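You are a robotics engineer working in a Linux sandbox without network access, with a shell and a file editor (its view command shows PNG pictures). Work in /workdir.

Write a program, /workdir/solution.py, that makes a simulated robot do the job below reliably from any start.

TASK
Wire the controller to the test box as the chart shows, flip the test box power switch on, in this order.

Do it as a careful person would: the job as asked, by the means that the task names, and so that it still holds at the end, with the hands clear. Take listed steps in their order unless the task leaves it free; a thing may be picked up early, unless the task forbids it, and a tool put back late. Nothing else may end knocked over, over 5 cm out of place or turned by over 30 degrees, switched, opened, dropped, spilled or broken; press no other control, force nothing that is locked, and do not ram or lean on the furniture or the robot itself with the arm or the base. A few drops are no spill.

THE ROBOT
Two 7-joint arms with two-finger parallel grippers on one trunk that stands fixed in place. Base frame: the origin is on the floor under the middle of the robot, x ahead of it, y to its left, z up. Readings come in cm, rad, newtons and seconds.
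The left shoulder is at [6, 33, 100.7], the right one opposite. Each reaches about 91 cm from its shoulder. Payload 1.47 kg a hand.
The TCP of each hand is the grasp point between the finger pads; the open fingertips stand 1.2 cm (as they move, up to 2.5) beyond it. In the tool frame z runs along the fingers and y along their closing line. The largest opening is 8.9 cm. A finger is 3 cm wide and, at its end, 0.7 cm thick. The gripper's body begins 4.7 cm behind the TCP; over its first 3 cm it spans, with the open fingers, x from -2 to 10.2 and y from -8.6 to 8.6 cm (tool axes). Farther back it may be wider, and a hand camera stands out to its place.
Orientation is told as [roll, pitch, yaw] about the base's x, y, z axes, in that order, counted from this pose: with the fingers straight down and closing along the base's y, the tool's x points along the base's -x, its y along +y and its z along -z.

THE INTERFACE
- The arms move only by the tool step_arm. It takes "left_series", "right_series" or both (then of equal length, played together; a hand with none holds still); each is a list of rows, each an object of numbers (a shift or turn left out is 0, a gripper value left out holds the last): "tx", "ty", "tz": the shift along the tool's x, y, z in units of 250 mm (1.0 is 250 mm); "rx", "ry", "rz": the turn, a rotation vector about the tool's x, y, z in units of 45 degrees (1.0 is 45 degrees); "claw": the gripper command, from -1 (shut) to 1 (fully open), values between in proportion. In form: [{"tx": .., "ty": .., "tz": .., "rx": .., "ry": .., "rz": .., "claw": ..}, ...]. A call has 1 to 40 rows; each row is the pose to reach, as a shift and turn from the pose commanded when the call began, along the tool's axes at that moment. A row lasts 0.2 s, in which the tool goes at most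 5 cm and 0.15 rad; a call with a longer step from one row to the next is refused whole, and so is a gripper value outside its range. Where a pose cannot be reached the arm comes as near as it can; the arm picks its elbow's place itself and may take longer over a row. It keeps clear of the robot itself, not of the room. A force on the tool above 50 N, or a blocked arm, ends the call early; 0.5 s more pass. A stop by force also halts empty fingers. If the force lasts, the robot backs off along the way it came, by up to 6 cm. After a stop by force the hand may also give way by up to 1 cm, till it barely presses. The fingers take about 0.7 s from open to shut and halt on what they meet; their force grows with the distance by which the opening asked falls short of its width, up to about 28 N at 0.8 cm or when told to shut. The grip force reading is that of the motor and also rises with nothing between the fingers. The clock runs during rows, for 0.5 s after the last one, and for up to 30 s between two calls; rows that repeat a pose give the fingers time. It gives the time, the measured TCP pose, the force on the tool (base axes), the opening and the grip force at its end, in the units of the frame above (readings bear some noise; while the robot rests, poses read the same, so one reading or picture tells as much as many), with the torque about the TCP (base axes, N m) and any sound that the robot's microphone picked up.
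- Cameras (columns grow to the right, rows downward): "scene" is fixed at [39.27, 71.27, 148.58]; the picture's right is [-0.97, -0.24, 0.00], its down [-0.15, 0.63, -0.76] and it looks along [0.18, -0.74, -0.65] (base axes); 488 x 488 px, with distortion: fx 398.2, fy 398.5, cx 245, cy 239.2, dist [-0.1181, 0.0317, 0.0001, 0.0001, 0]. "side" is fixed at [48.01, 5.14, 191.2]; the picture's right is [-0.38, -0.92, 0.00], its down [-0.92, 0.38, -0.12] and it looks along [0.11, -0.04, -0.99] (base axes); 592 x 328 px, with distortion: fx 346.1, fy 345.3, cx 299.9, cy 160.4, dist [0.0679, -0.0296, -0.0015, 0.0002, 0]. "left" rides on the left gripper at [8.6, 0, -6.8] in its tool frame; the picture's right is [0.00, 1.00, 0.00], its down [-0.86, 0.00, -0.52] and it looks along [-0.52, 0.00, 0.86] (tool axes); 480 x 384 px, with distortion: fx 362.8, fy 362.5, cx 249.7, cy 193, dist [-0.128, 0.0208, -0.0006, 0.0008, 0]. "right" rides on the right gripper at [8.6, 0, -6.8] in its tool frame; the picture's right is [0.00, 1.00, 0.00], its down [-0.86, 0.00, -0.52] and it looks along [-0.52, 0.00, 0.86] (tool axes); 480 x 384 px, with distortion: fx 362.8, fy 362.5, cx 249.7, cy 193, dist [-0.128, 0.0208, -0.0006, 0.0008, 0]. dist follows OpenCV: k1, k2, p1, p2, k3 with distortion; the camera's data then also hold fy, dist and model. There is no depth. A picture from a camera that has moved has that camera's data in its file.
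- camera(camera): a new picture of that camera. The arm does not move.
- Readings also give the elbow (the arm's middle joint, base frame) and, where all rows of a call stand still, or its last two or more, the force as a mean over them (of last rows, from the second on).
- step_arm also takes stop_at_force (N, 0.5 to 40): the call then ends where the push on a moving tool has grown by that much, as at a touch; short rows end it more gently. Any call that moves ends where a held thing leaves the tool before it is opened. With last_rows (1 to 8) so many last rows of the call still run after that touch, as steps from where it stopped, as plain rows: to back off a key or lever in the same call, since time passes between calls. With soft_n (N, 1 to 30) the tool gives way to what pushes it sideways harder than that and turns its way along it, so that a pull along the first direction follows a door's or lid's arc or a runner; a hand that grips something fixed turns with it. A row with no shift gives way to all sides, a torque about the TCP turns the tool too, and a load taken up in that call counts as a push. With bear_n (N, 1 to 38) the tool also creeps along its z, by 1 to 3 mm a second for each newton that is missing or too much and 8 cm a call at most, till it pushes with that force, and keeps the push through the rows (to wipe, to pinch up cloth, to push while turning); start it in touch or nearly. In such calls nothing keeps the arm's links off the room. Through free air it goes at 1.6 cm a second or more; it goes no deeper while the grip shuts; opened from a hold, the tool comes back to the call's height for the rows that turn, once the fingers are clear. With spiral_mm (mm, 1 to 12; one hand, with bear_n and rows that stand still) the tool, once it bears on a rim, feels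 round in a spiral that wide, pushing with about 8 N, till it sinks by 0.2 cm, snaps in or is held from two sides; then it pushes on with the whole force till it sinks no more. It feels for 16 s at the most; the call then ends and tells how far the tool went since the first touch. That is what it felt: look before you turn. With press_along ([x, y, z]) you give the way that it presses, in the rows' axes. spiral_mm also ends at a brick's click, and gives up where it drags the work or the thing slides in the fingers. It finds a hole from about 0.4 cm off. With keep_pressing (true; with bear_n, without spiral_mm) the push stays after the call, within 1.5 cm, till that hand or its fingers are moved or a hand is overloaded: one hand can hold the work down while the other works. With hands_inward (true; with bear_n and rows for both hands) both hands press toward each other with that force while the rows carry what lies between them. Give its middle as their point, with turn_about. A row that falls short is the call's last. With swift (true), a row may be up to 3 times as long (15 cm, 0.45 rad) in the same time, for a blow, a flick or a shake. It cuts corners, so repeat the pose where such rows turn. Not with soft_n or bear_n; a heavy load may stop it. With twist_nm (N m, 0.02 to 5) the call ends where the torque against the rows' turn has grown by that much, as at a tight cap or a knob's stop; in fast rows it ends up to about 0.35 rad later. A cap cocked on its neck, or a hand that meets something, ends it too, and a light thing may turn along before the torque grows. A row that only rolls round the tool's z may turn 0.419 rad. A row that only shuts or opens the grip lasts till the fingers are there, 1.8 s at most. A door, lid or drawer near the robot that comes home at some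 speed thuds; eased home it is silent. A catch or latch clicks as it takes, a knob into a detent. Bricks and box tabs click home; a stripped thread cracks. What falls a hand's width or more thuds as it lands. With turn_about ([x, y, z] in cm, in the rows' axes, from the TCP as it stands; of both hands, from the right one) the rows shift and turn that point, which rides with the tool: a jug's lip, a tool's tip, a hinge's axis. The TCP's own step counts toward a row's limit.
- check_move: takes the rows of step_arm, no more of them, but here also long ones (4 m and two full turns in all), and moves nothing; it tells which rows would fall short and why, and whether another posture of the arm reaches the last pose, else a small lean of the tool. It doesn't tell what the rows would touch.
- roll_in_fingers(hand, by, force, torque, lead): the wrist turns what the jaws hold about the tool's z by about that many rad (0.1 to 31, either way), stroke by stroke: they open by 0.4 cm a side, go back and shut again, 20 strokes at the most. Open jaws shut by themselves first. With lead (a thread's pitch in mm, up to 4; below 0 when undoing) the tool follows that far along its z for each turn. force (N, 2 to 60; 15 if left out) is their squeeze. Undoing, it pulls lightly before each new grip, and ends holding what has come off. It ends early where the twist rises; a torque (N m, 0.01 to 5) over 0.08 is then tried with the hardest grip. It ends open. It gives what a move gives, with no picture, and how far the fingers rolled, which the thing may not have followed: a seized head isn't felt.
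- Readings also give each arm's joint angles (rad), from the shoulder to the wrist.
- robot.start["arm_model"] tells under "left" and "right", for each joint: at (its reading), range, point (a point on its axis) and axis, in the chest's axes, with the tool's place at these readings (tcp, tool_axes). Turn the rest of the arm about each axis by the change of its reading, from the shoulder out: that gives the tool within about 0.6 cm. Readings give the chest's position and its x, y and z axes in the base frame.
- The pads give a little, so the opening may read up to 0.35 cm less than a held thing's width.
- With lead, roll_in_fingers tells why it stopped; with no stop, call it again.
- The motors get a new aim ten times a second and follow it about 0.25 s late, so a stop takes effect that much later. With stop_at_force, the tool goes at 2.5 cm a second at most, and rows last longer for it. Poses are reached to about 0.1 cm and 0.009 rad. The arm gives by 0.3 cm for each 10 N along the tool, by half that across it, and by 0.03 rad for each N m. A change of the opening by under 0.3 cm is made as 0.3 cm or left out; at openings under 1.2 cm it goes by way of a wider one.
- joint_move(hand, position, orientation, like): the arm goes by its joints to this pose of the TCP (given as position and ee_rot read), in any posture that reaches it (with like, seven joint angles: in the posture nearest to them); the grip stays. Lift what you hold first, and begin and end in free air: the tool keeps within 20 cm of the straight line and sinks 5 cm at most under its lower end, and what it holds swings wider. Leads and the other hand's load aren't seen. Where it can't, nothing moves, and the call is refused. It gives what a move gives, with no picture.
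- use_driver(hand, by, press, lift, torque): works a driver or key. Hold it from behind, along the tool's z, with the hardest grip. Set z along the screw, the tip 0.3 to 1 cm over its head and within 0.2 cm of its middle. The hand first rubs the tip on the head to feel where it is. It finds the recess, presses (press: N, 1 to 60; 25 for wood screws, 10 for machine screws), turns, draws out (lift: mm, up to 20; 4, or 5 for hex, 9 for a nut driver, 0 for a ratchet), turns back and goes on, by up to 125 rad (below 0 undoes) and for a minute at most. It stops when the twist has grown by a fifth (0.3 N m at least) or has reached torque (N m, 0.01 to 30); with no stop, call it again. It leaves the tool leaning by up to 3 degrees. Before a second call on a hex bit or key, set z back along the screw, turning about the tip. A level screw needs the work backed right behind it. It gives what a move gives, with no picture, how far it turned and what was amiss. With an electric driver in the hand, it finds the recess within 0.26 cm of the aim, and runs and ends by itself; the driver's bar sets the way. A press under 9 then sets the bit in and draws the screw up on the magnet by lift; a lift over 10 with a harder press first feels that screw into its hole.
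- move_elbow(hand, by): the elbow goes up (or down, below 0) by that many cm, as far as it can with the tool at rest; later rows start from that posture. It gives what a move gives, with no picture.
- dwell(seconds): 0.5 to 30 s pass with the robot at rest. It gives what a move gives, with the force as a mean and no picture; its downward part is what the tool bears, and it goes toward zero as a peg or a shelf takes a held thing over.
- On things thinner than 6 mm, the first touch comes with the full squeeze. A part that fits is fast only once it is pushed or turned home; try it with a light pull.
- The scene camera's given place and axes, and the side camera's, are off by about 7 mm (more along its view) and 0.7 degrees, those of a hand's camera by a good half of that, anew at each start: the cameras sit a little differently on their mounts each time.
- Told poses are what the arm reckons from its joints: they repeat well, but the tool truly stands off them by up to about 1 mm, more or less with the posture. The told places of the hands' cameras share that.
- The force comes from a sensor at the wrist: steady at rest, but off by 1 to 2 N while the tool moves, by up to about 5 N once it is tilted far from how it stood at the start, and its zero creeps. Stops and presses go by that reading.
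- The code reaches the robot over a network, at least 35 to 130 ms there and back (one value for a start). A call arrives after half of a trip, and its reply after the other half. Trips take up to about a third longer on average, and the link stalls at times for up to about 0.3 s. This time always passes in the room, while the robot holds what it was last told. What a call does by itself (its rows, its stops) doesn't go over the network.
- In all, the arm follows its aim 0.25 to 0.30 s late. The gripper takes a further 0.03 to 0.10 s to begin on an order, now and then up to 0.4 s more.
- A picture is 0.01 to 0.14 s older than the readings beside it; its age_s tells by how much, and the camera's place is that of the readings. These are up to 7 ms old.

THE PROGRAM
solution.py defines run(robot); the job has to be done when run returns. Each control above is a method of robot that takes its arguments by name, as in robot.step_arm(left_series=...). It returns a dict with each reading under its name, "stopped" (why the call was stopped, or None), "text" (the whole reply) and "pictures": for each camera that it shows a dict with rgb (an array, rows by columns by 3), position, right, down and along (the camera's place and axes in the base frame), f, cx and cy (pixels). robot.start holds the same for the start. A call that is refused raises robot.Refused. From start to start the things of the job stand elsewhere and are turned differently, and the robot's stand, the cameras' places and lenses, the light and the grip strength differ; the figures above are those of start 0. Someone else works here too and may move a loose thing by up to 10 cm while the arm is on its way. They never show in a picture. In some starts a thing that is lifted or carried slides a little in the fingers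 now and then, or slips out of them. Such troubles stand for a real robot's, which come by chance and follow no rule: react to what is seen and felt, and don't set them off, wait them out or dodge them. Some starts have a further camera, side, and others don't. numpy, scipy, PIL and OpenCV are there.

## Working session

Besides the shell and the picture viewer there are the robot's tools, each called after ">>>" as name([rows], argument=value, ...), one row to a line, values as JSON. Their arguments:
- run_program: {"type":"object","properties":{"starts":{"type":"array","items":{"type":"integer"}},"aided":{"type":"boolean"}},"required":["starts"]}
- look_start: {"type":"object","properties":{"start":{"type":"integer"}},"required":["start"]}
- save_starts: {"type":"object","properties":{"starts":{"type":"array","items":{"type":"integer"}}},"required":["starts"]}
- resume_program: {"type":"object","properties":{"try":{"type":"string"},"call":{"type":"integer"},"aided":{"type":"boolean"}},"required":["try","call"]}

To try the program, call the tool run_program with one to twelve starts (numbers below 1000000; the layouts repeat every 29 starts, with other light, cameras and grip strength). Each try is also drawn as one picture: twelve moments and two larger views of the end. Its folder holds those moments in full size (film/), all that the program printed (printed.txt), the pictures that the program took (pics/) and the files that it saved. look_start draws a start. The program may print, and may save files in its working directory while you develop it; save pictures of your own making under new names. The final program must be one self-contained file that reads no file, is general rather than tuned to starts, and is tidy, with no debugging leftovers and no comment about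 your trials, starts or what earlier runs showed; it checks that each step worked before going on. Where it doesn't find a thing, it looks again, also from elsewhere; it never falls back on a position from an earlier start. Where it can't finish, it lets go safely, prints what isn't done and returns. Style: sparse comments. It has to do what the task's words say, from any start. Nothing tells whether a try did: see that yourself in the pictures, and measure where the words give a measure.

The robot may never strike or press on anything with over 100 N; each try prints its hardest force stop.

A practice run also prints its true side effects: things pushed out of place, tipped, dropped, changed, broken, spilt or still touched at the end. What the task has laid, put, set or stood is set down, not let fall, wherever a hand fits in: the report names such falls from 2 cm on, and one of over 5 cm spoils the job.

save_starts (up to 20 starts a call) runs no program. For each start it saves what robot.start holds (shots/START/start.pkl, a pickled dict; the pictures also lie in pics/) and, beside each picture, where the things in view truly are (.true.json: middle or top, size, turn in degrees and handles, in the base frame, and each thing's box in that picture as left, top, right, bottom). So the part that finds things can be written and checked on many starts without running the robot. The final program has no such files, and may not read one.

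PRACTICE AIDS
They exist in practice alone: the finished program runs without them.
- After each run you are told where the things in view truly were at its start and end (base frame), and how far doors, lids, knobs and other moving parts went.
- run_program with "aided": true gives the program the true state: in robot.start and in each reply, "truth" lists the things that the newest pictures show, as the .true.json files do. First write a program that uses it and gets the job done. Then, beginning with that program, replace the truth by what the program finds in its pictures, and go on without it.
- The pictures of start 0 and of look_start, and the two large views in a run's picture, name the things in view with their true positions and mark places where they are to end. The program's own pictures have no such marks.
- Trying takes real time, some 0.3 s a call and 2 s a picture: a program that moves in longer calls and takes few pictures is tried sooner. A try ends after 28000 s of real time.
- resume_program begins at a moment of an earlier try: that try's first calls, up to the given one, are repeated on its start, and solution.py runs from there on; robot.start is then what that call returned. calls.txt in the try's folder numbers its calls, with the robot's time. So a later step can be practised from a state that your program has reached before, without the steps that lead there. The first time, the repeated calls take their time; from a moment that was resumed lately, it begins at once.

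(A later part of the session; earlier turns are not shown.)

```bash
cd /workdir && cat src/p4_job.py
```

```text
@dataclass
class Grip:
    kind: str
    pose: Pose
    opening: float
    cost: float


# Distance, then yaw, lean and roll of the left hand; mirrored for the right.
BOX_VIEWS = [(30, (10, 15, 0)), (24, (55, 20, 0)), (22, (25, 15, -25)), (20, (5, 35, 0)),
             (22, (0, 15, 22)), (24, (0, -5, 0)), (18, (0, 10, 0))]
SEAT_VIEWS = [(24, (0, -5, 0)), (23, (40, 0, 0)), (22, (0, 0, 20)), (22, (10, 25, -10))]
# Camera before the boxes, outward of the gap between them and above the bench; yaw.
BENCH_VIEWS = [(12, 22, 35, 90), (8, 28, 33, 5), (12, 8, 33, 90), (10, 14, 28, 10), (8, 40, 35, 90),
               (22, 26, 35, 60), (12, -8, 35, 90)]
HOVER = 7.5
CARRY_FORCE = 7
MOST_TRIES = 8


class Job:
    def __init__(self, robot):
        self.robot = robot
        self.arms = {hand: Arm(robot, hand) for hand in SIDE}
        self.boxes = {}
        self.seated = {hand: set() for hand in SIDE}
        self.tries = Counter()
        self.bench_view, self.lying = None, []
        self.switched_on = False

    def run(self):
        self.locate_boxes()
        for _ in range(4):
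            while any([self.serve(arm) for arm in self.arms.values()]):
                pass
            if all([self.inspect(arm) for arm in self.arms.values()]):
                break
        else:
            raise GiveUp("the wiring could not be finished")
        self.switch_on(self.arms["right"])

    # Finding the boxes

    def locate_boxes(self):
        pictures = self.robot.start["pictures"]
        views = {hand: View(pictures[hand], np.zeros(6)) for hand in SIDE if hand in pictures}
        for arm in self.arms.values():
            self.park(arm)
        for hand, arm in self.arms.items():
            for view in itertools.chain([views[h] for h in (hand, OTHER[hand]) if h in views], self.sweep(arm)):
                box = find_box(view, hand)
                if box and self.calibrate(arm, box):
                    break
            else:
                raise GiveUp(f"the {BOX_NAME[hand]} was not found")
            self.park(arm)

    def park(self, arm):
        if arm.aim.origin[2] < 92:
            arm.rise(92 - arm.aim.origin[2])
        arm.move(Pose([40, 42 * arm.side, 104], (30 * arm.side, 0, 0)))

    def sweep(self, arm):
        for lean, outward in itertools.product((10, -10), (15, 35, -5)):
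            arm.move(Pose([35, outward * arm.side, 108], (5 * arm.side, lean, 0)), opening=FULL_OPENING)
            yield arm.look_past_fingers()

    def calibrate(self, arm, box):
        """Sight the box from several sides to fix both its place and the hand camera's."""
        sightings = []
        for distance, angles in BOX_VIEWS:
            view = arm.look_at(box.origin, distance, angles)
            if not sightings:
                box = find_box(view, arm.hand)
                if box is None:
                    return False
            sightings.append((view, measure_rings(view, box, 0.9)))
            box, arm.mount = adjust(sightings, box, arm.mount)
        #> log_box(arm, box, sightings)
        if sum(len(rings) for _, rings in sightings) < 2.5 * len(sightings):
            arm.mount = np.zeros(6)
            return False
        self.boxes[arm.hand] = box
        return True

    # Finding and choosing a plug

    def outward(self, arm, point):
        gap = np.mean([box.origin for box in self.boxes.values()], axis=0)
        return arm.side * (point - gap) @ self.boxes[arm.hand].axes[:, 1]

    def go_above_bench(self, arm, before, outward, height, yaw):
        box = self.boxes[arm.hand]
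        eye = box.outer([-before, arm.side * (outward - self.outward(arm, box.origin)), height - SOCKET_HEIGHT])
        arm.move(Pose.placing(CAMERA, eye, (arm.side * yaw, -20, 0)), opening=FULL_OPENING)

    def look_at_bench(self, arm):
        view = arm.look_past_fingers()
        for box in self.boxes.values():
            view.hide(box.corners())
        return view

    def lying_plugs(self, arm, view, colour, around, radius):
        seats = view.project([box.seated(colour).middle for box in self.boxes.values()])
        return [plug for plug in find_plugs(view, colour, self.boxes[arm.hand].bench, around, radius)
                if np.linalg.norm(view.project(plug.middle) - seats, axis=1).min() > 18]

    def survey(self, arm, wanted):
        """This hand's end of each wanted lead, from the first viewpoint that shows any."""
        for number, place in enumerate(BENCH_VIEWS):
            if number == 2:
                self.park(self.arms[OTHER[arm.hand]])
            self.go_above_bench(arm, *place)
            view = self.bench_view = self.look_at_bench(arm)
            view.keep_to_bench()
            below = view.on_level(view.centre, self.boxes[arm.hand].bench)[0]
            self.lying = [plug for colour in COLOURS for plug in self.lying_plugs(arm, view, colour, below, 26)]
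            ends = []
            for colour in wanted:
                mine = [p for p in self.lying if p.colour == colour
                        and (self.outward(arm, p.middle) > 0 or colour in self.seated[OTHER[arm.hand]])]
                if mine:
                    ends.append(max(mine, key=lambda p: min(p.score, 0.65) + 0.002 * self.outward(arm, p.middle)))
            #> log_plugs("survey", arm, self.lying)
            if ends:
                return ends
        return []

    def is_cramped(self, arm, plug):
        """Whether the box, or leads that will be plugged into it, keep the fingers from this plug."""
        seats = [(arm.hand, colour) for colour in COLOURS if colour != plug.colour]
        return self.clearance(next(self.grips(arm, plug, self.bench_view)), seats) < 0.35

    def choose(self, arm, candidates, ends):
        """The plug that is easiest to take and whose lead will least cover those still lying."""
        box = self.boxes[arm.hand]
        socket = {p.colour: self.outward(arm, box.socket(p.colour)) for p in ends}
        place = {p.colour: self.outward(arm, p.middle) for p in ends}

        def covering(order):
            return sum(2 * ramp(socket[a] + 7 - place[b], 0, 10) + 0.1 * (socket[a] > socket[b])
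                       for a, b in itertools.combinations(order, 2))

        def cost(plug):
            grip = self.plan_grip(arm, plug, self.bench_view)
            rest = itertools.permutations(c for c in socket if c != plug.colour)
            return (min(covering((plug.colour, *order)) for order in rest) + 1.5 * self.tries[arm.hand, plug.colour]
                    + (0.3 * grip.cost if grip else 5) + 3 * max(0.7 - plug.score, 0))

        return min(candidates, key=cost)

    # Gripping

    def clearance(self, grip, seats):
        points = grip.pose.outer(gripper_points(grip.opening))
        return min([box.distance(points).min() for box in self.boxes.values()]
                   + [self.boxes[hand].lane_distance(colour, points).min() for hand, colour in seats])

    def grips(self, arm, plug, view):
        """Grips across the body that serve for plugging in, and others that only serve to shift the plug."""
        box, yaw = self.boxes[arm.hand], heading(plug.axis)
        foreign = view.others(plug.colour)

        def pose(along, height, turn, lean, forward=0.0):
            point = plug.at(along) + (height - BODY_RADIUS) * UP
            return Pose.placing([-forward, 0, 2.5], point, (wrapped(yaw + turn, arm.middle_yaw), lean, 0))

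        def across(kind, along, turn, lean, opening, cost):
            swept = grid(np.linspace(-1.6, 1.6, 9), np.linspace(-1.9, 1.9, 20), [2.5])
            crowding = view.sample(foreign, pose(along, 0.3, turn, 0).outer(swept)).mean()
            height = 0.48 if crowding > 0.015 else 0.3
            return Grip(kind, pose(along, height, turn, lean), opening, cost + 8 * crowding)

        lean = 6 if arm.stretch(box.socket(plug.colour) - 2.5 * box.inward) > 0 else 2
        for opening, cost in ((2.3, 0), (1.9, 0.5)):
            for along, extra in ((-0.55, 0), (-0.9, 0.4)):
                yield across("plug", along, 0, lean, opening, cost + extra)
        for turn, lean, forward in itertools.product((-90, 90, -97, -83, 97, 83), (4, 8, 12, 16), (0, 0.5, 0.9, -0.7)):
            cost = 3 + 0.15 * abs(abs(turn) - 90) + 0.04 * lean + abs(forward) + 1.5 * (direction(yaw + turn) @ box.inward < 0)
            yield Grip("pinch", pose(0, 0.85, turn, lean, forward), 4.0, cost)
        for along, turn in itertools.product((0, -2.2, 2.2, -3.4), (0, 180)):
            yield across("drag", along, turn, 0, 2.1, 4 + 0.5 * abs(along))

    def plan_grip(self, arm, plug, view):
        neighbours = [p for p in self.lying if np.linalg.norm(p.middle - plug.middle) < 9 and p.colour != plug.colour]
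        seats = [(hand, colour) for hand in SIDE for colour in self.seated[hand]]
        options = []
        for grip in self.grips(arm, plug, view):
            points = grip.pose.outer(gripper_points(grip.opening))
            grip.cost += sum(12 * ramp(0.15 - p.distance(points).min(), 0, 0.5) for p in neighbours)
            grip.cost += 1.2 * self.tries[arm.hand, plug.colour, grip.kind]
            options.append(grip)
        for grip in sorted(options, key=lambda g: g.cost):
            yaw = arm.side * grip.pose.angles[0]
            if self.clearance(grip, seats) < (0.12 if grip.kind == "pinch" else 0.35) or yaw > 285:
                continue
            if yaw > 0 or arm.can_reach(grip.pose):
                return grip
        return None

    def pick(self, arm, plug):
        """Close in on a plug, following it if it has moved, and grip it; the grip used, or None."""
        grip = self.plan_grip(arm, plug, self.bench_view)
        if grip:
            arm.turn_to(grip.pose.angles)
        for _ in range(4):
            if grip is None:
                return None
            hover = grip.pose.shifted(HOVER * UP)
            if arm.aim.origin[2] < hover.origin[2] + 4:
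                arm.rise(5)
            arm.move(hover.shifted(4 * UP), hover, opening=grip.opening)
            view = self.look_at_bench(arm)
            found = self.lying_plugs(arm, view, plug.colour, plug.middle, 13)
            #> log_plugs("hover " + grip.kind, arm, found)
            if not found:
                return None
            plug = found[0]
            grip = self.plan_grip(arm, plug, view)
            if (grip and np.linalg.norm((grip.pose.origin - hover.origin)[:2]) < 1.5
                    and abs(grip.pose.angles[0] - hover.angles[0]) < 20):
                break
        else:
            return None
        #> log("grip", grip.kind, grip.pose.origin, grip.pose.angles, grip.opening, round(grip.cost, 2))
        self.tries[arm.hand, plug.colour, grip.kind] += 1
        arm.move(grip.pose.shifted(5 * UP), opening=grip.opening)
        if arm.move(grip.pose.shifted(UP), step=1, stop_at_force=5):
            if grip.kind == "pinch":
                arm.move(grip.pose.shifted(-0.4 * UP), step=0.1, stop_at_force=2)
            else:
                arm.move(grip.pose, step=0.2, stop_at_force=4)
        if arm.tool.origin[2] < grip.pose.origin[2] + (0.7 if grip.kind == "pinch" else 0.45):
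            arm.grip(0)
            #> arm.look()
            low, high = {"plug": (1.1, 1.5), "pinch": (2.7, 3.6), "drag": (0.1, 1.8)}[grip.kind]
            if low < arm.opening < high:
                arm.held = plug.within(arm.tool)
                return grip
            arm.grip(grip.opening)
        arm.rise(HOVER)
        return None

    def way_out(self, arm, height):
        """Poses that lift the hand and draw it well clear of the boxes."""
        box = self.boxes[arm.hand]
        lifted = arm.aim.shifted(height * UP - 0.3 * box.inward)
        return [lifted, lifted.shifted(-max(7.5 + box.inner(lifted.origin)[0], 0) * box.inward)]

    def free_spot(self, arm, colour, near):
        box, view = self.boxes[arm.hand], self.bench_view
        spots = box.outer(grid(np.arange(-18, -9.5), arm.side * np.arange(0, 28), [BODY_RADIUS - SOCKET_HEIGHT]))
        patch = grid(np.linspace(-2.4, 2.4, 17), np.linspace(-4, 4, 9), [-0.4]) @ box.axes.T
        cost = 25 * (1 - view.sample("bench", spots[:, None] + patch).mean(1))
        cost += 0.12 * np.linalg.norm(spots - near, axis=1) + 0.15 * np.maximum(24 - self.outward(arm, spots), 0)
        if colour in self.seated[OTHER[arm.hand]]:
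            anchor = self.boxes[OTHER[arm.hand]].socket(colour)
            cost += np.maximum(np.linalg.norm(spots - anchor, axis=1) - LEAD_SPAN, 0)
        return spots[cost.argmin()]

    def set_down(self, arm):
        """Lay the held plug on a clear part of the bench, pin outward."""
        if arm.opening < 0.1:
            return self.let_go(arm)
        held, box = arm.held, self.boxes[arm.hand]
        here = arm.aim.outer(held.middle)
        height = max(box.bench + 2.8 - here[2], 0)
        turn = wrapped(box.yaw + 90 * arm.side - heading(arm.aim.axes @ held.axis))
        yaw = arm.side * np.clip(arm.side * (arm.aim.angles[0] + turn), 0, 270)
        goal = Pose.placing(held.middle, self.free_spot(arm, held.colour, here), (yaw, *arm.aim.angles[1:]))
        path = self.way_out(arm, height)
        above = goal.shifted((path[-1].origin[2] - goal.origin[2]) * UP)
        #> log("set down", goal.origin, goal.angles)
        arm.move(*path, above, step=1.5, stop_at_force=CARRY_FORCE)
        arm.move(arm.aim.shifted((goal.origin[2] + 0.1 - arm.aim.origin[2]) * UP), step=0.3, stop_at_force=3)
        #> arm.look()
        self.let_go(arm)

    def let_go(self, arm):
        arm.grip(max(arm.opening + 0.9, 2.2))
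        arm.held = None
        arm.move(arm.aim.shifted(HOVER * UP - 0.3 * self.boxes[arm.hand].inward), step=1.5)

    # Plugging in

    def facing_socket(self, arm, gap, above=0.0):
        """The pose with the held pin at a gap before its socket, as level as the box allows."""
        held, box = arm.held, self.boxes[arm.hand]
        tip, socket = held.at(PIN_TIP), box.socket(held.colour)
        level = np.degrees(held.tipping())
        least = 2 if arm.stretch(socket - 2.5 * box.inward) > 0 else -10
        for lean in np.arange(max(level, least), level + 4.5):
            home = Pose.placing(tip, socket + (PIN_TIP - BODY_HALF) * box.inward, (box.yaw, lean, 0))
            if box.distance(home.outer(gripper_points(2 * BODY_RADIUS))).min() > 0.05:
                return Pose.placing(tip, socket - gap * box.inward + above * UP, home.angles)
        return None

    def push_home(self, arm):
        box, tip = self.boxes[arm.hand], arm.held.at(PIN_TIP)
        if arm.press(tip, box.inward, 3, bear_n=32, spiral_mm=4):
            return True
        return box.inner(arm.tool.outer(tip))[0] > 0.3 and arm.press(tip, box.inward, 15, bear_n=38)

    def insert(self, arm):
        box, colour = self.boxes[arm.hand], arm.held.colour
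        arm.held.middle[1], arm.held.axis[1] = 0, 0
        # Coming from well back draws the slack of the lead behind the plug.
        path = self.way_out(arm, 6) + [self.facing_socket(arm, 12, 3)]
        for _ in range(3):
            waiting = self.facing_socket(arm, 5, 2)
            if waiting is None or not arm.move(*path, waiting, step=2, stop_at_force=CARRY_FORCE) or arm.opening < 1:
                return False
            seen = find_held(arm.look(), arm.tool, arm.held)
            #> log_held(arm, seen)
            if seen.score > 0.42:
                arm.held = seen
            elif self.tries[arm.hand, colour] < 2:
                return False
            if self.facing_socket(arm, 0) is None:
                return False
            arm.move(self.facing_socket(arm, 2.5, 0.3), self.facing_socket(arm, 0.5), step=1, stop_at_force=6)
            #> arm.look(); log_aim(arm, box)
            if self.push_home(arm):
                return True
            #> arm.look(); log_aim(arm, box)
            arm.move(arm.aim.shifted(-3.5 * box.inward), step=0.5)
            path = []
        return False

    def plug_in(self, arm):
        if self.insert(arm):
            self.seated[arm.hand].add(arm.held.colour)
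            self.let_go(arm)
        else:
            self.set_down(arm)

    def serve(self, arm):
        """Deal with one more plug on this hand's side; False when there is nothing left to try."""
        hand = arm.hand
        wanted = [c for c in COLOURS if c not in self.seated[hand] and self.tries[hand, c] < MOST_TRIES]
        ends = self.survey(arm, wanted) if wanted else []
        if ends:
            cramped = [p for p in ends if self.is_cramped(arm, p)]
            plug = self.choose(arm, cramped or ends, ends)
            #> log("== chosen", hand, plug.colour, [p.colour for p in cramped])
            grip = self.pick(arm, plug)
            to_plug_in = grip and grip.kind == "plug" and len(cramped) < 2
            if to_plug_in:
                self.plug_in(arm)
            elif grip:
                self.set_down(arm)
            elif cramped and (self.tries[hand, plug.colour] >= 2 or not self.plan_grip(arm, plug, self.bench_view)):
                self.make_room(arm, plug)
            self.tries[hand, plug.colour] += 0.3 if grip and not to_plug_in else 1
            #> log("== result", hand, plug.colour, grip and (grip.kind if to_plug_in else "shift-" + grip.kind), plug.colour in self.seated[hand])
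        self.go_above_bench(arm, *BENCH_VIEWS[0])
        return bool(ends)

    def inspect(self, arm):
        """Check every socket of this hand's box by sight, and plug in anew what stands out of it."""
        box = self.boxes[arm.hand]
        best = dict.fromkeys(COLOURS, (0.0, 0.0))
        slack = {colour: 0.22 if self.tries[arm.hand, colour, "anew"] < 2 else 0.4 for colour in COLOURS}
        for distance, angles in SEAT_VIEWS:
            view = arm.look_at(box.origin - 2 * box.inward, distance, angles)
            best = {colour: max(best[colour], find_seated(view, box, colour)) for colour in COLOURS}
            #> log("seats", arm.hand, *[np.round(best[c], 2) for c in COLOURS])
            if all(score > 0.5 and gap < slack[colour] for colour, (score, gap) in best.items()):
                break
        gaps = {colour: gap for colour, (score, gap) in best.items() if score > 0.35}
        loose = [colour for colour, gap in gaps.items() if gap >= slack[colour]]
        self.seated[arm.hand] = set(gaps) - set(loose)
        for colour in loose:
            self.tries[arm.hand, colour, "anew"] += 1
            if self.unplug(arm, box.seated(colour, gaps[colour])):
                self.plug_in(arm)
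        self.go_above_bench(arm, *BENCH_VIEWS[0])
        return len(gaps) == len(COLOURS) and not loose

    def unplug(self, arm, plug):
        """Draw a plug out of its socket and keep hold of it."""
        #> log("== unplug", arm.hand, plug.colour)
        lean = 6 if arm.stretch(plug.middle - plug.axis) > 0 else 2
        pose = Pose.placing([0, 0, 2.1], plug.at(-0.7), (self.boxes[arm.hand].yaw, lean, 0))
        self.go_above_bench(arm, *BENCH_VIEWS[0])
        arm.turn_to(pose.angles)
        arm.move(pose.shifted(HOVER * UP - 3 * plug.axis), pose.shifted(4 * UP), opening=2.3)
        if arm.move(pose, step=0.5, stop_at_force=4):
            arm.grip(0)
            if 1.1 < arm.opening < 1.5:
                arm.held = plug.within(arm.tool)
                arm.move(arm.aim.shifted(-3.5 * plug.axis), step=0.15, stop_at_force=40)
                self.seated[arm.hand].discard(plug.colour)
                return True
        self.let_go(arm)
        return False

    def make_room(self, arm, plug):
        """Take out the lead that most hems in a lying plug."""
        box = self.boxes[arm.hand]
        gaps = {colour: box.lane_distance(colour, plug.middle) for colour in self.seated[arm.hand]}
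        if gaps and min(gaps.values()) < 5 and self.unplug(arm, box.seated(min(gaps, key=gaps.get))):
            self.set_down(arm)

    # Switching on

    def switch_on(self, arm):
        box = self.boxes[arm.hand]
        bar = box.outer(KNOB_TOP - 0.7 * UP)
        tilt = np.clip(2.3 * arm.stretch(bar), 0, 20)
        leaning = turned(np.cross(bar - arm.shoulder, UP), tilt)
        fork = 1.3 + 1.3 * np.tan(np.radians(tilt))

        def astride(pointer):
            yaw = box.yaw + pointer - 180
            return Pose.placing([0, 0, 1.8], bar, angles_of(leaning @ attitude(yaw), yaw))

        pointer, standoff = 45, 9 * UP - 12 * box.inward
        arm.move(astride(pointer).shifted(standoff), opening=2.6)
        for _ in range(4):
            arm.move(astride(pointer).shifted(6 * UP))
            seen = find_pointer(arm.look(), box)
            #> log("pointer", seen, tilt)
            if seen is None:
                pointer = -pointer
                continue
            if seen < -39:
                self.switched_on = True
                break
            pointer = seen
            arm.move(astride(pointer).shifted(3 * UP))
            if arm.move(astride(pointer), step=0.5, stop_at_force=6):
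                arm.grip(fork)
                play = np.degrees((fork - 0.85) / 3)
                arm.move(*map(astride, np.linspace(pointer, -45 - play - 2, 12)[1:]), turn=4, twist_nm=0.4)
                arm.grip(2.6)
                pointer = -45
            arm.rise(6)
        arm.move(astride(pointer).shifted(standoff))
        if not self.switched_on:
            raise GiveUp("the switch did not go over")

    def withdraw(self):
        for arm in self.arms.values():
            if arm.held:
                self.set_down(arm)
            self.park(arm)

    def report(self):
        for hand in SIDE:
            for colour in COLOURS:
                if colour not in self.seated[hand]:
                    print(f"Not done: the {colour} lead is not plugged into the {BOX_NAME[hand]}.")
        if not self.switched_on:
            print("Not done: the test box is not switched on.")


def run(robot):
    job = Job(robot)
    try:
        job.run()
    except (GiveUp, robot.Refused) as reason:
        print(f"Stopping: {reason}.")
    job.withdraw()
    job.report()
```

```bash
cd /workdir && cat src/dev.py && cat summ.py && cat tc.py && ls runs | tail -30
```

```text
import pickle
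np.set_printoptions(precision=2, suppress=True, linewidth=200)
LOG = open("log.txt", "w")
DEV = {"n": 0, "truth": None, "pv": None, "t": 0}
def log(*a): print(*a, file=LOG, flush=True)
def log_call(arm, reply, options):
    DEV["t"] = reply["t"]
    extra = [l[:110] for l in reply["text"].split("\n") if not l.startswith(("left_", "right_", "chest", "t:", "stops", "left joints", "right joints", "the left tool", "the right tool"))]
    log("     ", arm.hand[0], reply["t"], arm.tool.origin, arm.tool.angles.round(1), reply[arm.hand + "_contact_force"], arm.opening, "q", arm.joints, *extra)
def log_picture(arm, reply):
    import inspect
    DEV["n"] += 1
    names = [f.function for f in inspect.stack()[2:6] if not f.function.startswith("look")]
    p = dict(reply["pictures"][arm.hand]); p["state"] = {k: v for k, v in reply.items() if k not in ("pictures", "arm_model")}; p["mount"] = arm.mount; p["tool"] = (arm.tool.origin, arm.tool.angles); p["opening"] = arm.opening; p["held"] = arm.held and (arm.held.colour, arm.held.middle, arm.held.axis)
    pickle.dump(p, open(f"x_{DEV['n']:03d}_{arm.hand}_{names[0]}.pkl", "wb"))
    log("   pic", DEV["n"], names[0])
    DEV["truth"] = reply.get("truth")
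    for t in DEV["truth"] or []:
        if "pivot" in t: DEV["pv"] = np.array(t["pivot"])
def true_plug(colour, near):
    c = [t for t in DEV["truth"] or [] if t["name"] == colour + " plug"]
    return min(c, key=lambda t: np.linalg.norm(near - t["centre"])) if c else None
def log_box(arm, box, sightings):
    err = DEV["pv"] is not None and box.origin - (DEV["pv"] + [-5.5, 26 if arm.hand == "left" else -4, -4.5])
    res = [np.round(np.abs([v.project(box.socket(c)) - p for c, p in r.items()]).max(), 1) if r else None for v, r in sightings]
    log("BOX", arm.hand, box.origin, round(box.yaw, 2), "err", err, "mount", arm.mount[:3], np.degrees(arm.mount[3:]), [len(r) for _, r in sightings], *res)
def log_plugs(tag, arm, plugs):
    for p in plugs:
        t = true_plug(p.colour, p.middle)
        log("  PLUG", tag, arm.hand, p.colour, p.middle[:2], round(heading(p.axis)), round(p.score, 2), "err", t and p.at(0.35) - t["centre"], t and (t["yaw"], t["tilt"]))
def log_held(arm, seen):
    t = true_plug(seen.colour, arm.tool.origin)
    tip = lambda p: (p.at(PIN_TIP), round(np.degrees(np.arctan2(p.axis[2], -p.axis[0])), 1))
    log("  HELD", seen.colour, round(seen.score, 2), "was", *tip(arm.held), "seen", *tip(seen), "err", t and arm.tool.outer(seen.at(0.35)) - t["centre"],
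        "tilt", round(np.degrees(np.arcsin((arm.tool.axes @ seen.axis)[2])), 1), t and t["tilt"])
def log_aim(arm, box):
    t = true_plug(arm.held.colour, arm.tool.origin)
    log("  AIM tip", box.inner(arm.tool.outer(arm.held.at(PIN_TIP))) - box.inner(box.socket(arm.held.colour)), "true centre",
        t and DEV["pv"] is not None and t["centre"] - Box(arm.hand, DEV["pv"] + [-5.5, 26 if arm.hand == "left" else -4, -4.5], 0).socket(arm.held.colour), t and (t["yaw"], t["tilt"]))

_run = run
def run(robot):
    import traceback
    try: _run(robot)
    except Exception: log(traceback.format_exc()); print("CRASH", traceback.format_exc().splitlines()[-1])
import sys,re,glob
for d in sorted(sum([glob.glob(f'runs/{a}_start*') for a in sys.argv[1:]],[])):
    L=open(d+'/log.txt').read().split('\n');out=[];pic=0
    for l in L:
        m=re.match(r'   pic (\d+)',l)
        if m: pic=int(m[1])
        if l.startswith('== result'):
            w=l.split();out.append(f"{w[2][0]}{w[3][:3]}"+('' if w[5]=='True' else f"[{w[4]}@{pic}]"))
        if 'heard: pop' in l or 'thud' in l: out.append(f'POP@{pic}' if 'pop' in l else f'THUD@{pic}')
        if 'passed its limit' in l and 'SHORT' not in l or 'blocked' in l: out.append(f'HARD@{pic}')
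        if l.startswith('== unplug'): out.append('UNPLUG-'+l.split()[3])
        if l.startswith('Traceback'): out.append('CRASH')
    print(d[5:],' '.join(out),'| seats',sum(l.startswith('seats') for l in L),'ptr',[l.split()[1][:5] for l in L if l.startswith('pointer')],'aims',sum(l.startswith('  HELD') for l in L))
import glob,re,pickle,numpy as np,os,sys
os.chdir('tmp'); sys.path.insert(0,'..')
from solution import *
os.chdir('..')
d=sys.argv[1];h=sys.argv[2]
for line in open(d+'/log.txt'):
    if line.startswith("BOX "+h):
        n = [float(x) for x in re.findall(r"-?\d+\.?\d*", line)]; box=Box(h,n[:3],n[3]); mount=np.r_[n[7:10],np.radians(n[10:13])]
ims=[]
for f in sorted(glob.glob(d+f'/x_*{h}_calibrate.pkl')):
    p=pickle.load(open(f,'rb'));v=View(p,mount);r=measure_rings(v,box,0.9)
    print(f[-24:-20],'age',p.get('age_s'),*[ (v.project(box.socket(c))-px).round(1) for c,px in r.items()])
print({k:p[k] for k in('f','fy','cx','cy','dist')})
014_start54
015_start37
016_start31
016_start37
017_start44
017_start46
017_start47
017_start49
017_start50
017_start51
017_start52
017_start53
017_start56
017_start57
017_start60
017_start83
018_start44
019_start44
020_start58
020_start59
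020_start64
020_start66
020_start68
020_start69
020_start70
020_start71
020_start73
020_start75
020_start77
020_start84
```

```bash
cd /workdir && grep -n -E "==|BOX|HELD|held|AIM|grip|SHORT|seats|hover|survey left" runs/020_start73/log.txt | cut -c1-260 | head -120
```

```text
17:BOX left [66.1  14.87 78.51] 0.16 err [ 0.1  -0.13  0.01] mount [-0.22 -0.1   0.11] [-0.13 -0.22  0.4 ] [4, 5, 5, 5, 5, 4, 5] 0.2 0.1 0.2 0.4 0.2 0.3 0.2
34:BOX right [ 66.07 -15.19  78.5 ] -0.08 err [ 0.07 -0.19  0.  ] mount [-0.26  0.21 -0.14] [0.03 0.31 0.19] [5, 5, 5, 5, 5, 5, 5] 0.2 0.2 0.2 0.4 0.4 0.4 0.3
39:  PLUG survey left red [48.64 41.96] 82 1.01 err [ 0.08 -0.2   0.06] (17.0, 90)
40:  PLUG survey left black [59.69 41.71] 89 0.85 err [ 0.1  -0.24  0.06] (179.0, 90)
41:  PLUG survey left yellow [46.86 32.89] 89 1.03 err [ 0.17 -0.06  0.06] (-2.0, 90)
42:  PLUG survey left green [67.09 34.96] 81 1.05 err [ 0.04 -0.09  0.06] (172.0, 90)
43:  PLUG survey left blue [44.95 23.27] 93 0.84 err [0.13 0.02 0.06] (-176.0, 90)
45:== chosen left green ['green']
51:  PLUG hover pinch left green [67.08 35.12] 82 1.03 err [0.03 0.07 0.06] (172.0, 90)
53:grip pinch [66.91 35.14 77.36] [-8.07  4.    0.  ] 4.0 3.16
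57:   SHORT [0.01 0.07 0.38] [-0.01  0.13 -0.17] stopped in row 14 (left hand): the force on the tool changed by as much as was asked; the commanded 
66:== result left green shift-pinch False
76:== chosen right green ['black', 'green']
82:  PLUG hover pinch right green [ 62.08 -24.74] -88 1.0 err [ 0.09 -0.29  0.05] (-179.0, 90)
84:grip pinch [ 61.9  -24.75  77.34] [1.52 4.   0.  ] 4.0 3.16
88:   SHORT [ 0.03 -0.    0.41] [-0.15  0.13 -0.11] stopped in row 11 (right hand): the force on the tool changed by as much as was asked; the commanded
97:== result right green shift-pinch False
101:  PLUG survey left red [48.58 42.01] 82 1.0 err [ 0.03 -0.14  0.06] (17.0, 90)
102:  PLUG survey left black [59.62 41.77] 89 0.88 err [ 0.03 -0.18  0.06] (179.0, 90)
103:  PLUG survey left yellow [46.8  32.89] 89 1.04 err [ 0.1  -0.06  0.06] (-2.0, 90)
104:  PLUG survey left green [56.28 34.26] 94 1.02 err [ 0.06 -0.09  0.06] (-176.0, 90)
105:  PLUG survey left blue [44.88 23.3 ] 93 0.89 err [0.06 0.05 0.06] (-176.0, 90)
106:== chosen left yellow []
111:  PLUG hover plug left yellow [46.86 32.98] 90 0.96 err [0.16 0.03 0.06] (-2.0, 90)
112:grip plug [46.86 32.34 76.99] [89.95  2.    0.  ] 2.3 1.18
120:  HELD yellow 0.96 was [-3.58  0.    2.47] 2.0 seen [-3.69  0.04  2.51] 3.2 err [ 0.11 -0.12 -0.05] tilt -1.3 90
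123:  AIM tip [-0.53 -0.06 -0.03] true centre [-3.3 -0.1  0. ] (-89.0, 91)
124:      l 160.6 [64.5  14.76 81.51] [-0.6 -0.2  0. ] [-4.6, 1.9, 3.7] 0.31 q [-0.515, 1.168, 1.286, 1.497, -1.133, 1.344, -2.279] stopped in row 3 (left hand): it sank and bears again, or is held from two sides; the commanded pose is now th
128:  AIM tip [ 2.09 -0.11  0.47] true centre [-2.2  0.1 -0.2] (-72.0, 94)
137:== result left yellow plug False
146:== chosen right black ['black']
151:  PLUG hover plug right black [ 58.06 -19.74] -92 1.01 err [ 0.05 -0.19  0.05] (179.0, 90)
152:grip plug [ 58.08 -19.11  76.98] [-91.74   2.     0.  ] 2.3 0.79
160:  HELD black 0.9 was [-3.61  0.    2.49] 1.9 seen [-3.74 -0.08  2.65] 4.8 err [ 0.31 -0.24  0.03] tilt -2.7 90
163:  AIM tip [-0.49 -0.04  0.01] true centre [-3.4  0.   0. ] (-90.0, 93)
164:      r 215.9 [ 64.1  -23.56  80.82] [0.3 1.3 0.1] [-1.0, -0.6, 0.8] 1.29 q [-0.752, 1.129, 1.295, 1.66, -1.152, 1.267, -2.361] heard: snap stopped in row 3 (right hand): it sank and bears again, or is held from two sides; the commanded pose is now t
167:== result right black plug True
171:  PLUG survey left red [53.68 17.6 ] -113 0.89 err [ 0.05 -0.13 -0.44] (32.0, 70)
172:  PLUG survey left black [59.16 30.42] 78 0.94 err [ 0.03 -0.03  0.06] (168.0, 90)
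173:  PLUG survey left yellow [63.69 14.6 ] -2 0.59 err [ 0.24 -0.61 -3.74] (-85.0, 92)
174:  PLUG survey left green [56.26 34.3 ] 94 1.04 err [ 0.04 -0.05  0.06] (-176.0, 90)
175:  PLUG survey left blue [44.76 23.06] 82 1.02 err [0.1  0.   0.06] (172.0, 90)
177:== chosen left yellow ['yellow']
183:== result left yellow None False
191:== chosen right yellow []
195:  PLUG hover plug right yellow [ 50.7  -26.11] -82 1.03 err [ 0.05 -0.26 -0.05] (10.0, 88)
196:grip plug [ 50.61 -25.48  76.98] [-82.   2.   0.] 2.3 0.92
204:  HELD yellow 0.99 was [-3.58  0.    2.47] 2.1 seen [-3.58 -0.06  2.54] 3.3 err [ 0.28 -0.17 -0.06] tilt -1.3 88
207:  AIM tip [-0.51  0.01  0.04] true centre [-3.4  0.   0.1] (90.0, 90)
208:      r 271.8 [64.19 -6.81 80.81] [ 0.7  1.4 -0.1] [-0.7, -0.6, 0.8] 1.32 q [-0.288, 1.121, 1.147, 1.4, -1.052, 1.264, -2.217] heard: snap stopped in row 3 (right hand): it sank and bears again, or is held from two sides; the commanded pose is now t
211:== result right yellow plug True
215:  PLUG survey left red [53.33 16.82] -104 0.9 err [ 0.04 -0.12 -0.34] (2.0, 71)
216:  PLUG survey left black [59.18 30.41] 78 0.93 err [ 0.05 -0.05  0.06] (168.0, 90)
217:  PLUG survey left yellow [63.71 14.53] -2 0.62 err [ 0.26 -0.59 -3.74] (-85.0, 91)
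218:  PLUG survey left green [56.28 34.22] 94 1.03 err [ 0.06 -0.13  0.06] (-176.0, 90)
219:  PLUG survey left blue [44.76 23.  ] 83 1.04 err [ 0.1  -0.06  0.06] (173.0, 90)
221:== chosen left yellow ['yellow']
226:== result left yellow None False
233:== chosen right red []
238:  PLUG hover plug right red [ 49.01 -18.19] -94 1.1 err [ 0.08 -0.24 -0.05] (-4.0, 90)
239:grip plug [ 49.05 -17.56  76.98] [-94.5   2.    0. ] 2.3 0.25
247:  HELD red 0.99 was [-3.58  0.    2.5 ] 1.9 seen [-3.65 -0.04  2.45] 1.2 err [ 0.3  -0.17 -0.  ] tilt 0.8 91
250:  AIM tip [-0.49 -0.02  0.04] true centre [-3.4  0.   0.1] (90.0, 90)
251:      r 320.8 [ 64.22 -19.36  80.84] [ 0.1 -0.9 -0.2] [-0.8, -0.4, 0.6] 1.4 q [-0.623, 1.155, 1.285, 1.564, -1.127, 1.326, -2.325] heard: snap stopped in row 3 (right hand): it sank and bears again, or is held from two sides; the commanded pose is now t
254:== result right red plug True
258:  PLUG survey left red [53.3  14.64] -84 0.88 err [ 0.14 -0.11 -0.44] (23.0, 71)
259:  PLUG survey left black [59.18 30.41] 78 0.94 err [ 0.05 -0.05  0.06] (168.0, 90)
260:  PLUG survey left yellow [63.69 14.54] 0 0.62 err [ 0.24 -0.57 -3.74] (-86.0, 91)
261:  PLUG survey left green [56.27 34.27] 94 1.03 err [ 0.05 -0.08  0.06] (-176.0, 90)
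262:  PLUG survey left blue [44.76 23.02] 83 1.03 err [ 0.1  -0.03  0.06] (173.0, 90)
264:== chosen left yellow ['yellow']
269:== result left yellow None False
275:== chosen right blue []
279:  PLUG hover plug right blue [ 49.71 -37.87] -83 1.06 err [ 0.06 -0.22  0.05] (-173.0, 90)
280:grip plug [ 49.63 -37.24  76.8 ] [-82.95   2.     0.  ] 2.3 0.06
288:  HELD blue 0.95 was [-3.58  0.    2.29] 2.0 seen [-3.56 -0.08  2.32] 2.6 err [ 0.19 -0.21  0.02] tilt -0.6 90
291:  AIM tip [-0.57  0.03  0.02] true centre [-3.4  0.1  0. ] (-90.0, 91)
292:      r 374.7 [ 64.14 -15.17  80.66] [ 0.3  0.7 -0.4] [-0.9, -0.3, 0.4] 1.32 q [-0.522, 1.112, 1.22, 1.55, -1.094, 1.265, -2.274] heard: snap stopped in row 3 (right hand): it sank and bears again, or is held from two sides; the commanded pose is now t
295:== result right blue plug True
299:  PLUG survey left red [53.31 14.62] -84 0.88 err [ 0.14 -0.13 -0.44] (23.0, 71)
300:  PLUG survey left black [59.17 30.44] 78 0.95 err [ 0.05 -0.02  0.06] (168.0, 90)
301:  PLUG survey left yellow [63.73 14.52] -2 0.64 err [ 0.28 -0.59 -3.74] (-86.0, 91)
302:  PLUG survey left green [56.27 34.26] 94 1.03 err [ 0.04 -0.09  0.06] (-176.0, 90)
303:  PLUG survey left blue [44.5  25.13] 43 1.01 err [ 0.16 -0.04  0.06] (133.0, 90)
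305:== chosen left yellow ['yellow']
310:== result left yellow None False
315:== chosen right green []
320:  PLUG hover plug right green [ 56.09 -27.36] -90 1.08 err [ 0.08 -0.21  0.05] (180.0, 90)
321:grip plug [ 56.09 -26.72  76.8 ] [-90.33   2.     0.  ] 2.3 0.0
329:  HELD green 0.83 was [-3.56  0.    2.28] 2.1 seen [-3.5  -0.01  2.34] 2.9 err [ 0.2  -0.14 -0.04] tilt -0.7 90
332:  AIM tip [-0.53 -0.08 -0.01] true centre [-3.3 -0.1  0. ] (-90.0, 91)
333:      r 433.6 [ 64.15 -10.95  80.67] [ 0.1  1.3 -0.4] [-1.3, -0.4, 0.0] 1.29 q [-0.429, 1.169, 1.255, 1.482, -1.15, 1.311, -2.208] heard: snap stopped in row 3 (right hand): it sank and bears again, or is held from two sides; the commanded pose is now t
336:== result right green plug True
340:  PLUG survey left red [53.29 14.63] -85 0.9 err [ 0.12 -0.12 -0.34] (23.0, 71)
341:  PLUG survey left black [59.16 30.41] 78 0.94 err [ 0.03 -0.04  0.06] (168.0, 90)
342:  PLUG survey left yellow [63.73 14.5 ] -1 0.63 err [ 0.28 -0.6  -3.74] (-86.0, 91)
343:  PLUG survey left green [55.74 33.39] 91 1.04 err [ 0.04 -0.06  0.06] (-179.0, 90)
344:  PLUG survey left blue [44.48 25.1 ] 43 1.02 err [ 0.14 -0.06  0.06] (133.0, 90)
346:== chosen left yellow ['yellow']
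351:== result left yellow None False
356:  PLUG survey left red [53.27 14.6 ] -85 0.89 err [ 0.1  -0.15 -0.34] (23.0, 71)
357:  PLUG survey left black [59.13 30.37] 78 0.94 err [ 0.   -0.09  0.06] (168.0, 90)
358:  PLUG survey left yellow [63.75 14.5 ] -1 0.65 err [ 0.3  -0.61 -3.74] (-86.0, 91)
359:  PLUG survey left green [55.74 33.41] 91 1.04 err [ 0.04 -0.04  0.06] (-179.0, 90)
360:  PLUG survey left blue [44.46 25.07] 43 1.01 err [ 0.11 -0.09  0.06] (133.0, 90)
362:== chosen left yellow ['yellow']
367:== result left yellow None False
372:  PLUG survey left red [53.23 15.09] -85 0.86 err [ 0.06  0.34 -0.34] (23.0, 71)
373:  PLUG survey left black [59.13 30.38] 78 0.94 err [ 0.   -0.07  0.06] (168.0, 90)
374:  PLUG survey left yellow [63.73 14.5 ] -1 0.63 err [ 0.28 -0.61 -3.74] (-86.0, 91)
375:  PLUG survey left green [55.74 33.4 ] 91 1.04 err [ 0.03 -0.05  0.06] (-179.0, 90)
376:  PLUG survey left blue [44.46 25.09] 43 1.02 err [ 0.11 -0.07  0.06] (133.0, 90)
378:== chosen left yellow ['yellow']
383:== result left yellow None False
388:  PLUG survey left red [53.3  14.64] -85 0.89 err [ 0.13 -0.11 -0.34] (23.0, 71)
389:  PLUG survey left black [59.16 30.39] 78 0.94 err [ 0.04 -0.06  0.06] (168.0, 90)
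390:  PLUG survey left yellow [63.72 14.28] -6 0.65 err [ 0.27 -0.86 -3.74] (-86.0, 91)
391:  PLUG survey left green [55.76 33.42] 91 1.03 err [ 0.05 -0.03  0.06] (-179.0, 90)
392:  PLUG survey left blue [44.48 25.11] 43 0.99 err [ 0.13 -0.06  0.06] (133.0, 90)
393:== chosen left blue []
```

```bash
cd /workdir && sed -n 112,137p runs/020_start73/log.txt | cut -c1-420; echo ......; sed -n 392,700p runs/020_start73/log.txt | grep -E "==|HELD|AIM|grip|SHORT|seats|hover|set down|yellow" | cut -c1-240; ls runs/020_start73 | head -40; cat sh.py
```

```text
grip plug [46.86 32.34 76.99] [89.95  2.    0.  ] 2.3 1.18
      l 129.7 [46.8  32.43 81.92] [90.1  1.8  0.1] [0.4, 0.4, 0.1] 2.35 q [-1.45, 0.813, 1.536, 2.374, -1.031, 1.056, -0.806]
      l 132.1 [46.77 32.37 77.97] [90.   1.8  0. ] [0.1, 0.2, 0.3] 2.35 q [-1.361, 0.829, 1.393, 2.381, -1.124, 0.976, -0.761]
      l 133.9 [46.88 32.4  77.02] [89.8  2.   0. ] [0.3, 0.3, 0.1] 2.35 q [-1.333, 0.834, 1.353, 2.375, -1.148, 0.96, -0.749]
      l 139.5 [46.87 32.36 77.01] [89.8  2.   0. ] [0.3, 0.1, 0.1] 1.43 q [-1.332, 0.834, 1.353, 2.375, -1.15, 0.96, -0.749]
   pic 25 pick
      l 153.0 [57.34 14.75 82.78] [0.  1.9 0. ] [-0.9, -0.6, -1.3] 1.43 q [-0.724, 1.075, 1.395, 1.857, -1.157, 1.269, -2.108]
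   pic 26 insert
  HELD yellow 0.96 was [-3.58  0.    2.47] 2.0 seen [-3.69  0.04  2.51] 3.2 err [ 0.11 -0.12 -0.05] tilt -1.3 90
      l 155.9 [61.75 14.77 80.8 ] [ 0.1  3.  -0.1] [0.4, 0.2, 0.1] 1.43 q [-0.623, 1.141, 1.321, 1.698, -1.204, 1.26, -2.164]
   pic 27 insert
  AIM tip [-0.53 -0.06 -0.03] true centre [-3.3 -0.1  0. ] (-89.0, 91)
      l 160.6 [64.5  14.76 81.51] [-0.6 -0.2  0. ] [-4.6, 1.9, 3.7] 0.31 q [-0.515, 1.168, 1.286, 1.497, -1.133, 1.344, -2.279] stopped in row 3 (left hand): it sank and bears again, or is held from two sides; the commanded pose is now th
      l 164.2 [64.52 14.76 81.52] [-0.7 -0.6  0.2] [-38.3, 10.5, 11.4] 0.31 q [-0.504, 1.168, 1.279, 1.482, -1.124, 1.351, -2.288]
      l 165.3 [64.51 14.76 81.51] [-0.6 -0.2  0.1] [-4.3, 1.2, 3.8] 0.31 q [-0.513, 1.161, 1.279, 1.497, -1.127, 1.339, -2.281]
   pic 28 insert
  AIM tip [ 2.09 -0.11  0.47] true centre [-2.2  0.1 -0.2] (-72.0, 94)
      l 167.6 [61.13 14.72 81.52] [-0.6 -0.2  0. ] [0.7, -0.1, 0.4] 0.31 q [-0.6, 1.114, 1.306, 1.665, -1.119, 1.293, -2.215]
      l 170.0 [57.34 14.84 82.82] [ 0.2  2.9 -0.2] [0.6, 0.1, 0.2] 0.31 q [-0.733, 1.049, 1.381, 1.878, -1.15, 1.229, -2.105]
set down [53.11 23.06 76.97] [90.01  3.11 -0.05]
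      l 174.9 [53.09 23.03 82.78] [89.8  2.9 -0.2] [0.4, -0.1, 0.0] 0.31 q [-0.965, 0.782, 1.337, 2.098, -0.951, 1.087, -0.702]
      l 179.7 [53.18 23.04 77.09] [90.2  2.9 -0.2] [0.5, 0.3, 0.7] 0.31 q [-0.867, 0.846, 1.182, 2.105, -1.059, 0.988, -0.637]
   pic 29 set_down
      l 180.9 [53.17 23.03 77.1 ] [90.2  2.9 -0.2] [0.2, 0.1, 0.3] 2.24 q [-0.867, 0.845, 1.182, 2.105, -1.059, 0.988, -0.637]
      l 182.9 [52.87 23.03 84.55] [90.2  2.9 -0.2] [0.4, 0.2, 0.1] 2.24 q [-0.997, 0.756, 1.386, 2.098, -0.913, 1.112, -0.712]
== result left yellow plug False
......
== chosen left blue []
  PLUG hover plug left blue [44.5  25.08] 43 1.05 err [ 0.15 -0.08  0.06] (133.0, 90)
grip plug [44.04 24.65 76.81] [43.49  2.    0.  ] 2.3 0.05
  HELD blue 0.87 was [-3.57  0.    2.31] 1.9 seen [-3.6  -0.09  2.4 ] 3.5 err [ 0.04 -0.09 -0.01] tilt -1.7 90
  AIM tip [-0.48 -0.03  0.03] true centre [-3.2 -0.1  0. ] (88.0, 92)
== result left blue plug True
  PLUG survey left yellow [63.71 14.56] 0 0.63 err [ 0.26 -0.54 -3.74] (-86.0, 91)
== chosen left red []
  PLUG hover plug left red [53.32 14.57] -86 0.72 err [ 0.14 -0.18 -0.34] (23.0, 71)
grip plug [53.28 15.21 76.99] [273.56   2.     0.  ] 2.3 1.42
  HELD red 0.26 was [-3.65  0.    2.44] 1.9 seen [-3.85 -0.12  3.16] 15.8 err [ 0.65 -0.06 -0.46] tilt -13.8 73
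set down [52.06 29.15 76.98] [90.16  1.92  0.  ]
== result left red plug False
  PLUG survey left yellow [63.72 14.53] -1 0.63 err [ 0.27 -0.57 -3.74] (-86.0, 91)
== chosen left black []
  PLUG hover plug left black [59.23 30.42] 78 1.04 err [ 0.11 -0.04  0.06] (168.0, 90)
grip plug [59.1  29.8  76.81] [77.85  2.    0.  ] 2.3 0.0
  HELD black 0.93 was [-3.6  0.   2.3] 1.9 seen [-3.65 -0.1   2.45] 4.1 err [ 0.08 -0.12  0.01] tilt -2.4 92
  AIM tip [-0.57 -0.05 -0.02] true centre [-3.3 -0.1 -0.1] (90.0, 94)
== result left black plug True
  PLUG survey left yellow [63.72 14.49] -1 0.66 err [ 0.27 -0.61 -3.74] (-86.0, 91)
== chosen left green []
  PLUG hover plug left green [55.81 33.49] 91 1.07 err [0.1  0.04 0.06] (-179.0, 90)
grip plug [55.83 32.85 76.81] [91.19  2.    0.  ] 2.3 0.09
  HELD green 0.78 was [-3.6   0.    2.32] 2.2 seen [-3.75 -0.1   2.31] 2.5 err [ 0.09 -0.13  0.02] tilt -0.3 90
  AIM tip [-0.48 -0.04  0.04] true centre [-3.1 -0.1  0. ] (90.0, 90)
== result left green plug True
  PLUG survey left yellow [63.72 14.25] 2 0.65 err [ 0.27 -0.63 -3.74] (-76.0, 93)
== chosen left red []
  PLUG hover plug left red [50.44 26.87] 130 1.09 err [ 0.12 -0.06  0.06] (-140.0, 90)
grip plug [50.84 26.38 76.99] [129.52   2.     0.  ] 2.3 1.43
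  HELD red 0.91 was [-3.61  0.    2.45] 1.9 seen [-3.77 -0.07  2.48] 2.9 err [ 0.06 -0.03  0.03] tilt -0.9 90
  AIM tip [-0.53  0.01  0.04] true centre [-3.2 -0.1  0. ] (91.0, 91)
== result left red plug True
seats left [0.99 0.02] [0.82 0.04] [0.86 1.17] [0.92 0.1 ] [0.95 0.05]
seats left [0.99 0.02] [0.89 0.11] [0.86 1.17] [0.95 0.1 ] [0.95 0.05]
seats left [0.99 0.02] [0.89 0.11] [0.86 1.17] [0.95 0.05] [ 0.97 -0.  ]
seats left [0.99 0.02] [0.89 0.11] [0.95 1.32] [ 0.97 -0.1 ] [0.99 0.01]
== unplug left yellow
   SHORT [-5.38 -0.03  1.63] [ 0.36  0.12 -0.11] stopped in row 10 (left hand): the force on the tool changed by as much as was asked; the commanded 
set down [56.06 27.12 76.82] [90.16  2.29 -0.11]
   SHORT [0.05 0.03 0.26] [-0.21  0.08  0.1 ] stopped in row 26 (left hand): the force on the tool changed by as much as was asked; the commanded 
seats right [ 0.96 -0.04] [ 0.99 -0.01] [0.95 0.02] [0.95 0.05] [ 0.93 -0.  ]
seats left [0.98 0.02] [0.89 0.05] [0.   0.62] [0.93 0.12] [0.96 0.07]
seats left [0.98 0.02] [0.9  0.07] [0.   0.62] [0.95 0.07] [0.96 0.07]
seats left [0.99 0.01] [0.92 0.05] [0.   0.62] [0.95 0.07] [0.96 0.07]
seats left [0.99 0.01] [0.92 0.05] [ 0.17 -0.38] [ 0.98 -0.03] [0.99 0.05]
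seats right [ 0.97 -0.02] [0.99 0.  ] [ 0.95 -0.  ] [ 0.95 -0.  ] [ 0.95 -0.  ]
seats left [0.99 0.02] [0.86 0.05] [0.   0.62] [0.94 0.11] [0.96 0.05]
seats left [0.99 0.02] [0.9  0.06] [0.   0.62] [0.95 0.05] [0.96 0.05]
seats left [0.99 0.01] [0.91 0.05] [0.   0.62] [0.95 0.05] [0.96 0.07]
seats left [0.99 0.01] [0.91 0.05] [ 0.18 -0.38] [ 0.98 -0.03] [1.   0.09]
seats right [ 0.97 -0.01] [ 0.99 -0.05] [0.95 0.02] [ 0.95 -0.  ] [0.94 0.02]
seats left [0.98 0.02] [0.88 0.02] [0.   0.62] [0.93 0.1 ] [0.96 0.07]
seats left [0.98 0.02] [0.88 0.09] [0.   0.62] [0.94 0.07] [0.96 0.07]
seats left [ 0.99 -0.03] [0.91 0.05] [0.   0.62] [0.94 0.07] [0.96 0.07]
seats left [ 0.99 -0.03] [0.91 0.05] [ 0.18 -0.36] [ 0.97 -0.03] [0.99 0.1 ]
seats right [ 0.96 -0.03] [ 0.99 -0.  ] [0.96 0.07] [0.94 0.05] [ 0.95 -0.  ]
calls.txt
film
film.png
log.txt
pics
printed.txt
solution.py
x_001_left_calibrate.pkl
x_002_left_calibrate.pkl
x_003_left_calibrate.pkl
x_004_left_calibrate.pkl
x_005_left_calibrate.pkl
x_006_left_calibrate.pkl
x_007_left_calibrate.pkl
x_008_right_calibrate.pkl
x_009_right_calibrate.pkl
x_010_right_calibrate.pkl
x_011_right_calibrate.pkl
x_012_right_calibrate.pkl
x_013_right_calibrate.pkl
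x_014_right_calibrate.pkl
x_015_left_survey.pkl
x_016_left_pick.pkl
x_017_left_pick.pkl
x_018_left_set_down.pkl
x_019_right_survey.pkl
x_020_right_pick.pkl
x_021_right_pick.pkl
x_022_right_set_down.pkl
x_023_left_survey.pkl
x_024_left_pick.pkl
x_025_left_pick.pkl
x_026_left_insert.pkl
x_027_left_insert.pkl
x_028_left_insert.pkl
x_029_left_set_down.pkl
x_030_right_survey.pkl
x_031_right_pick.pkl
x_032_right_pick.pkl
x_033_right_insert.pkl
import sys,pickle,cv2,numpy as np
def sheet(ims,cols,out,sc=1):
    ims=[cv2.resize(i,None,fx=sc,fy=sc,interpolation=cv2.INTER_CUBIC) for i in ims]
    H=max(i.shape[0] for i in ims);W=max(i.shape[1] for i in ims)
    ims=[np.pad(i,((0,H-i.shape[0]),(0,W-i.shape[1]),(0,0))) for i in ims]
    while len(ims)%cols: ims.append(ims[0]*0)
    cv2.imwrite(out,np.vstack([np.hstack(ims[k:k+cols]) for k in range(0,len(ims),cols)])[...,::-1])
if __name__=='__main__':
    cols=int(sys.argv[1]);sc=float(sys.argv[2])
    ims=[]
    for f in sys.argv[3:]:
        im=pickle.load(open(f,'rb'))['rgb'] if f.endswith('pkl') else cv2.imread(f)[...,::-1]
        if im.shape[:2]==(384,480): im=im[::-1,::-1]
        im=im.copy(); cv2.putText(im,f.split('/')[-1][:-4],(5,im.shape[0]-6),0,.5,(255,255,0),1); ims.append(im)
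    sheet(ims,cols,'v/a.png',sc)
```

```bash
cd /workdir && python3 sh.py 2 1.5 runs/020_start73/x_025* runs/020_start73/x_026* runs/020_start73/x_027* runs/020_start73/x_028*; sed -n 124p runs/020_start73/log.txt; grep -n "160\.\|155\.9" runs/020_start73/calls.txt | cut -c1-400
```

```text
      l 160.6 [64.5  14.76 81.51] [-0.6 -0.2  0. ] [-4.6, 1.9, 3.7] 0.31 q [-0.515, 1.168, 1.286, 1.497, -1.133, 1.344, -2.279] stopped in row 3 (left hand): it sank and bears again, or is held from two sides; the commanded pose is now th
88:88 155.9 s step_arm
90:90 160.6 s step_arm
```

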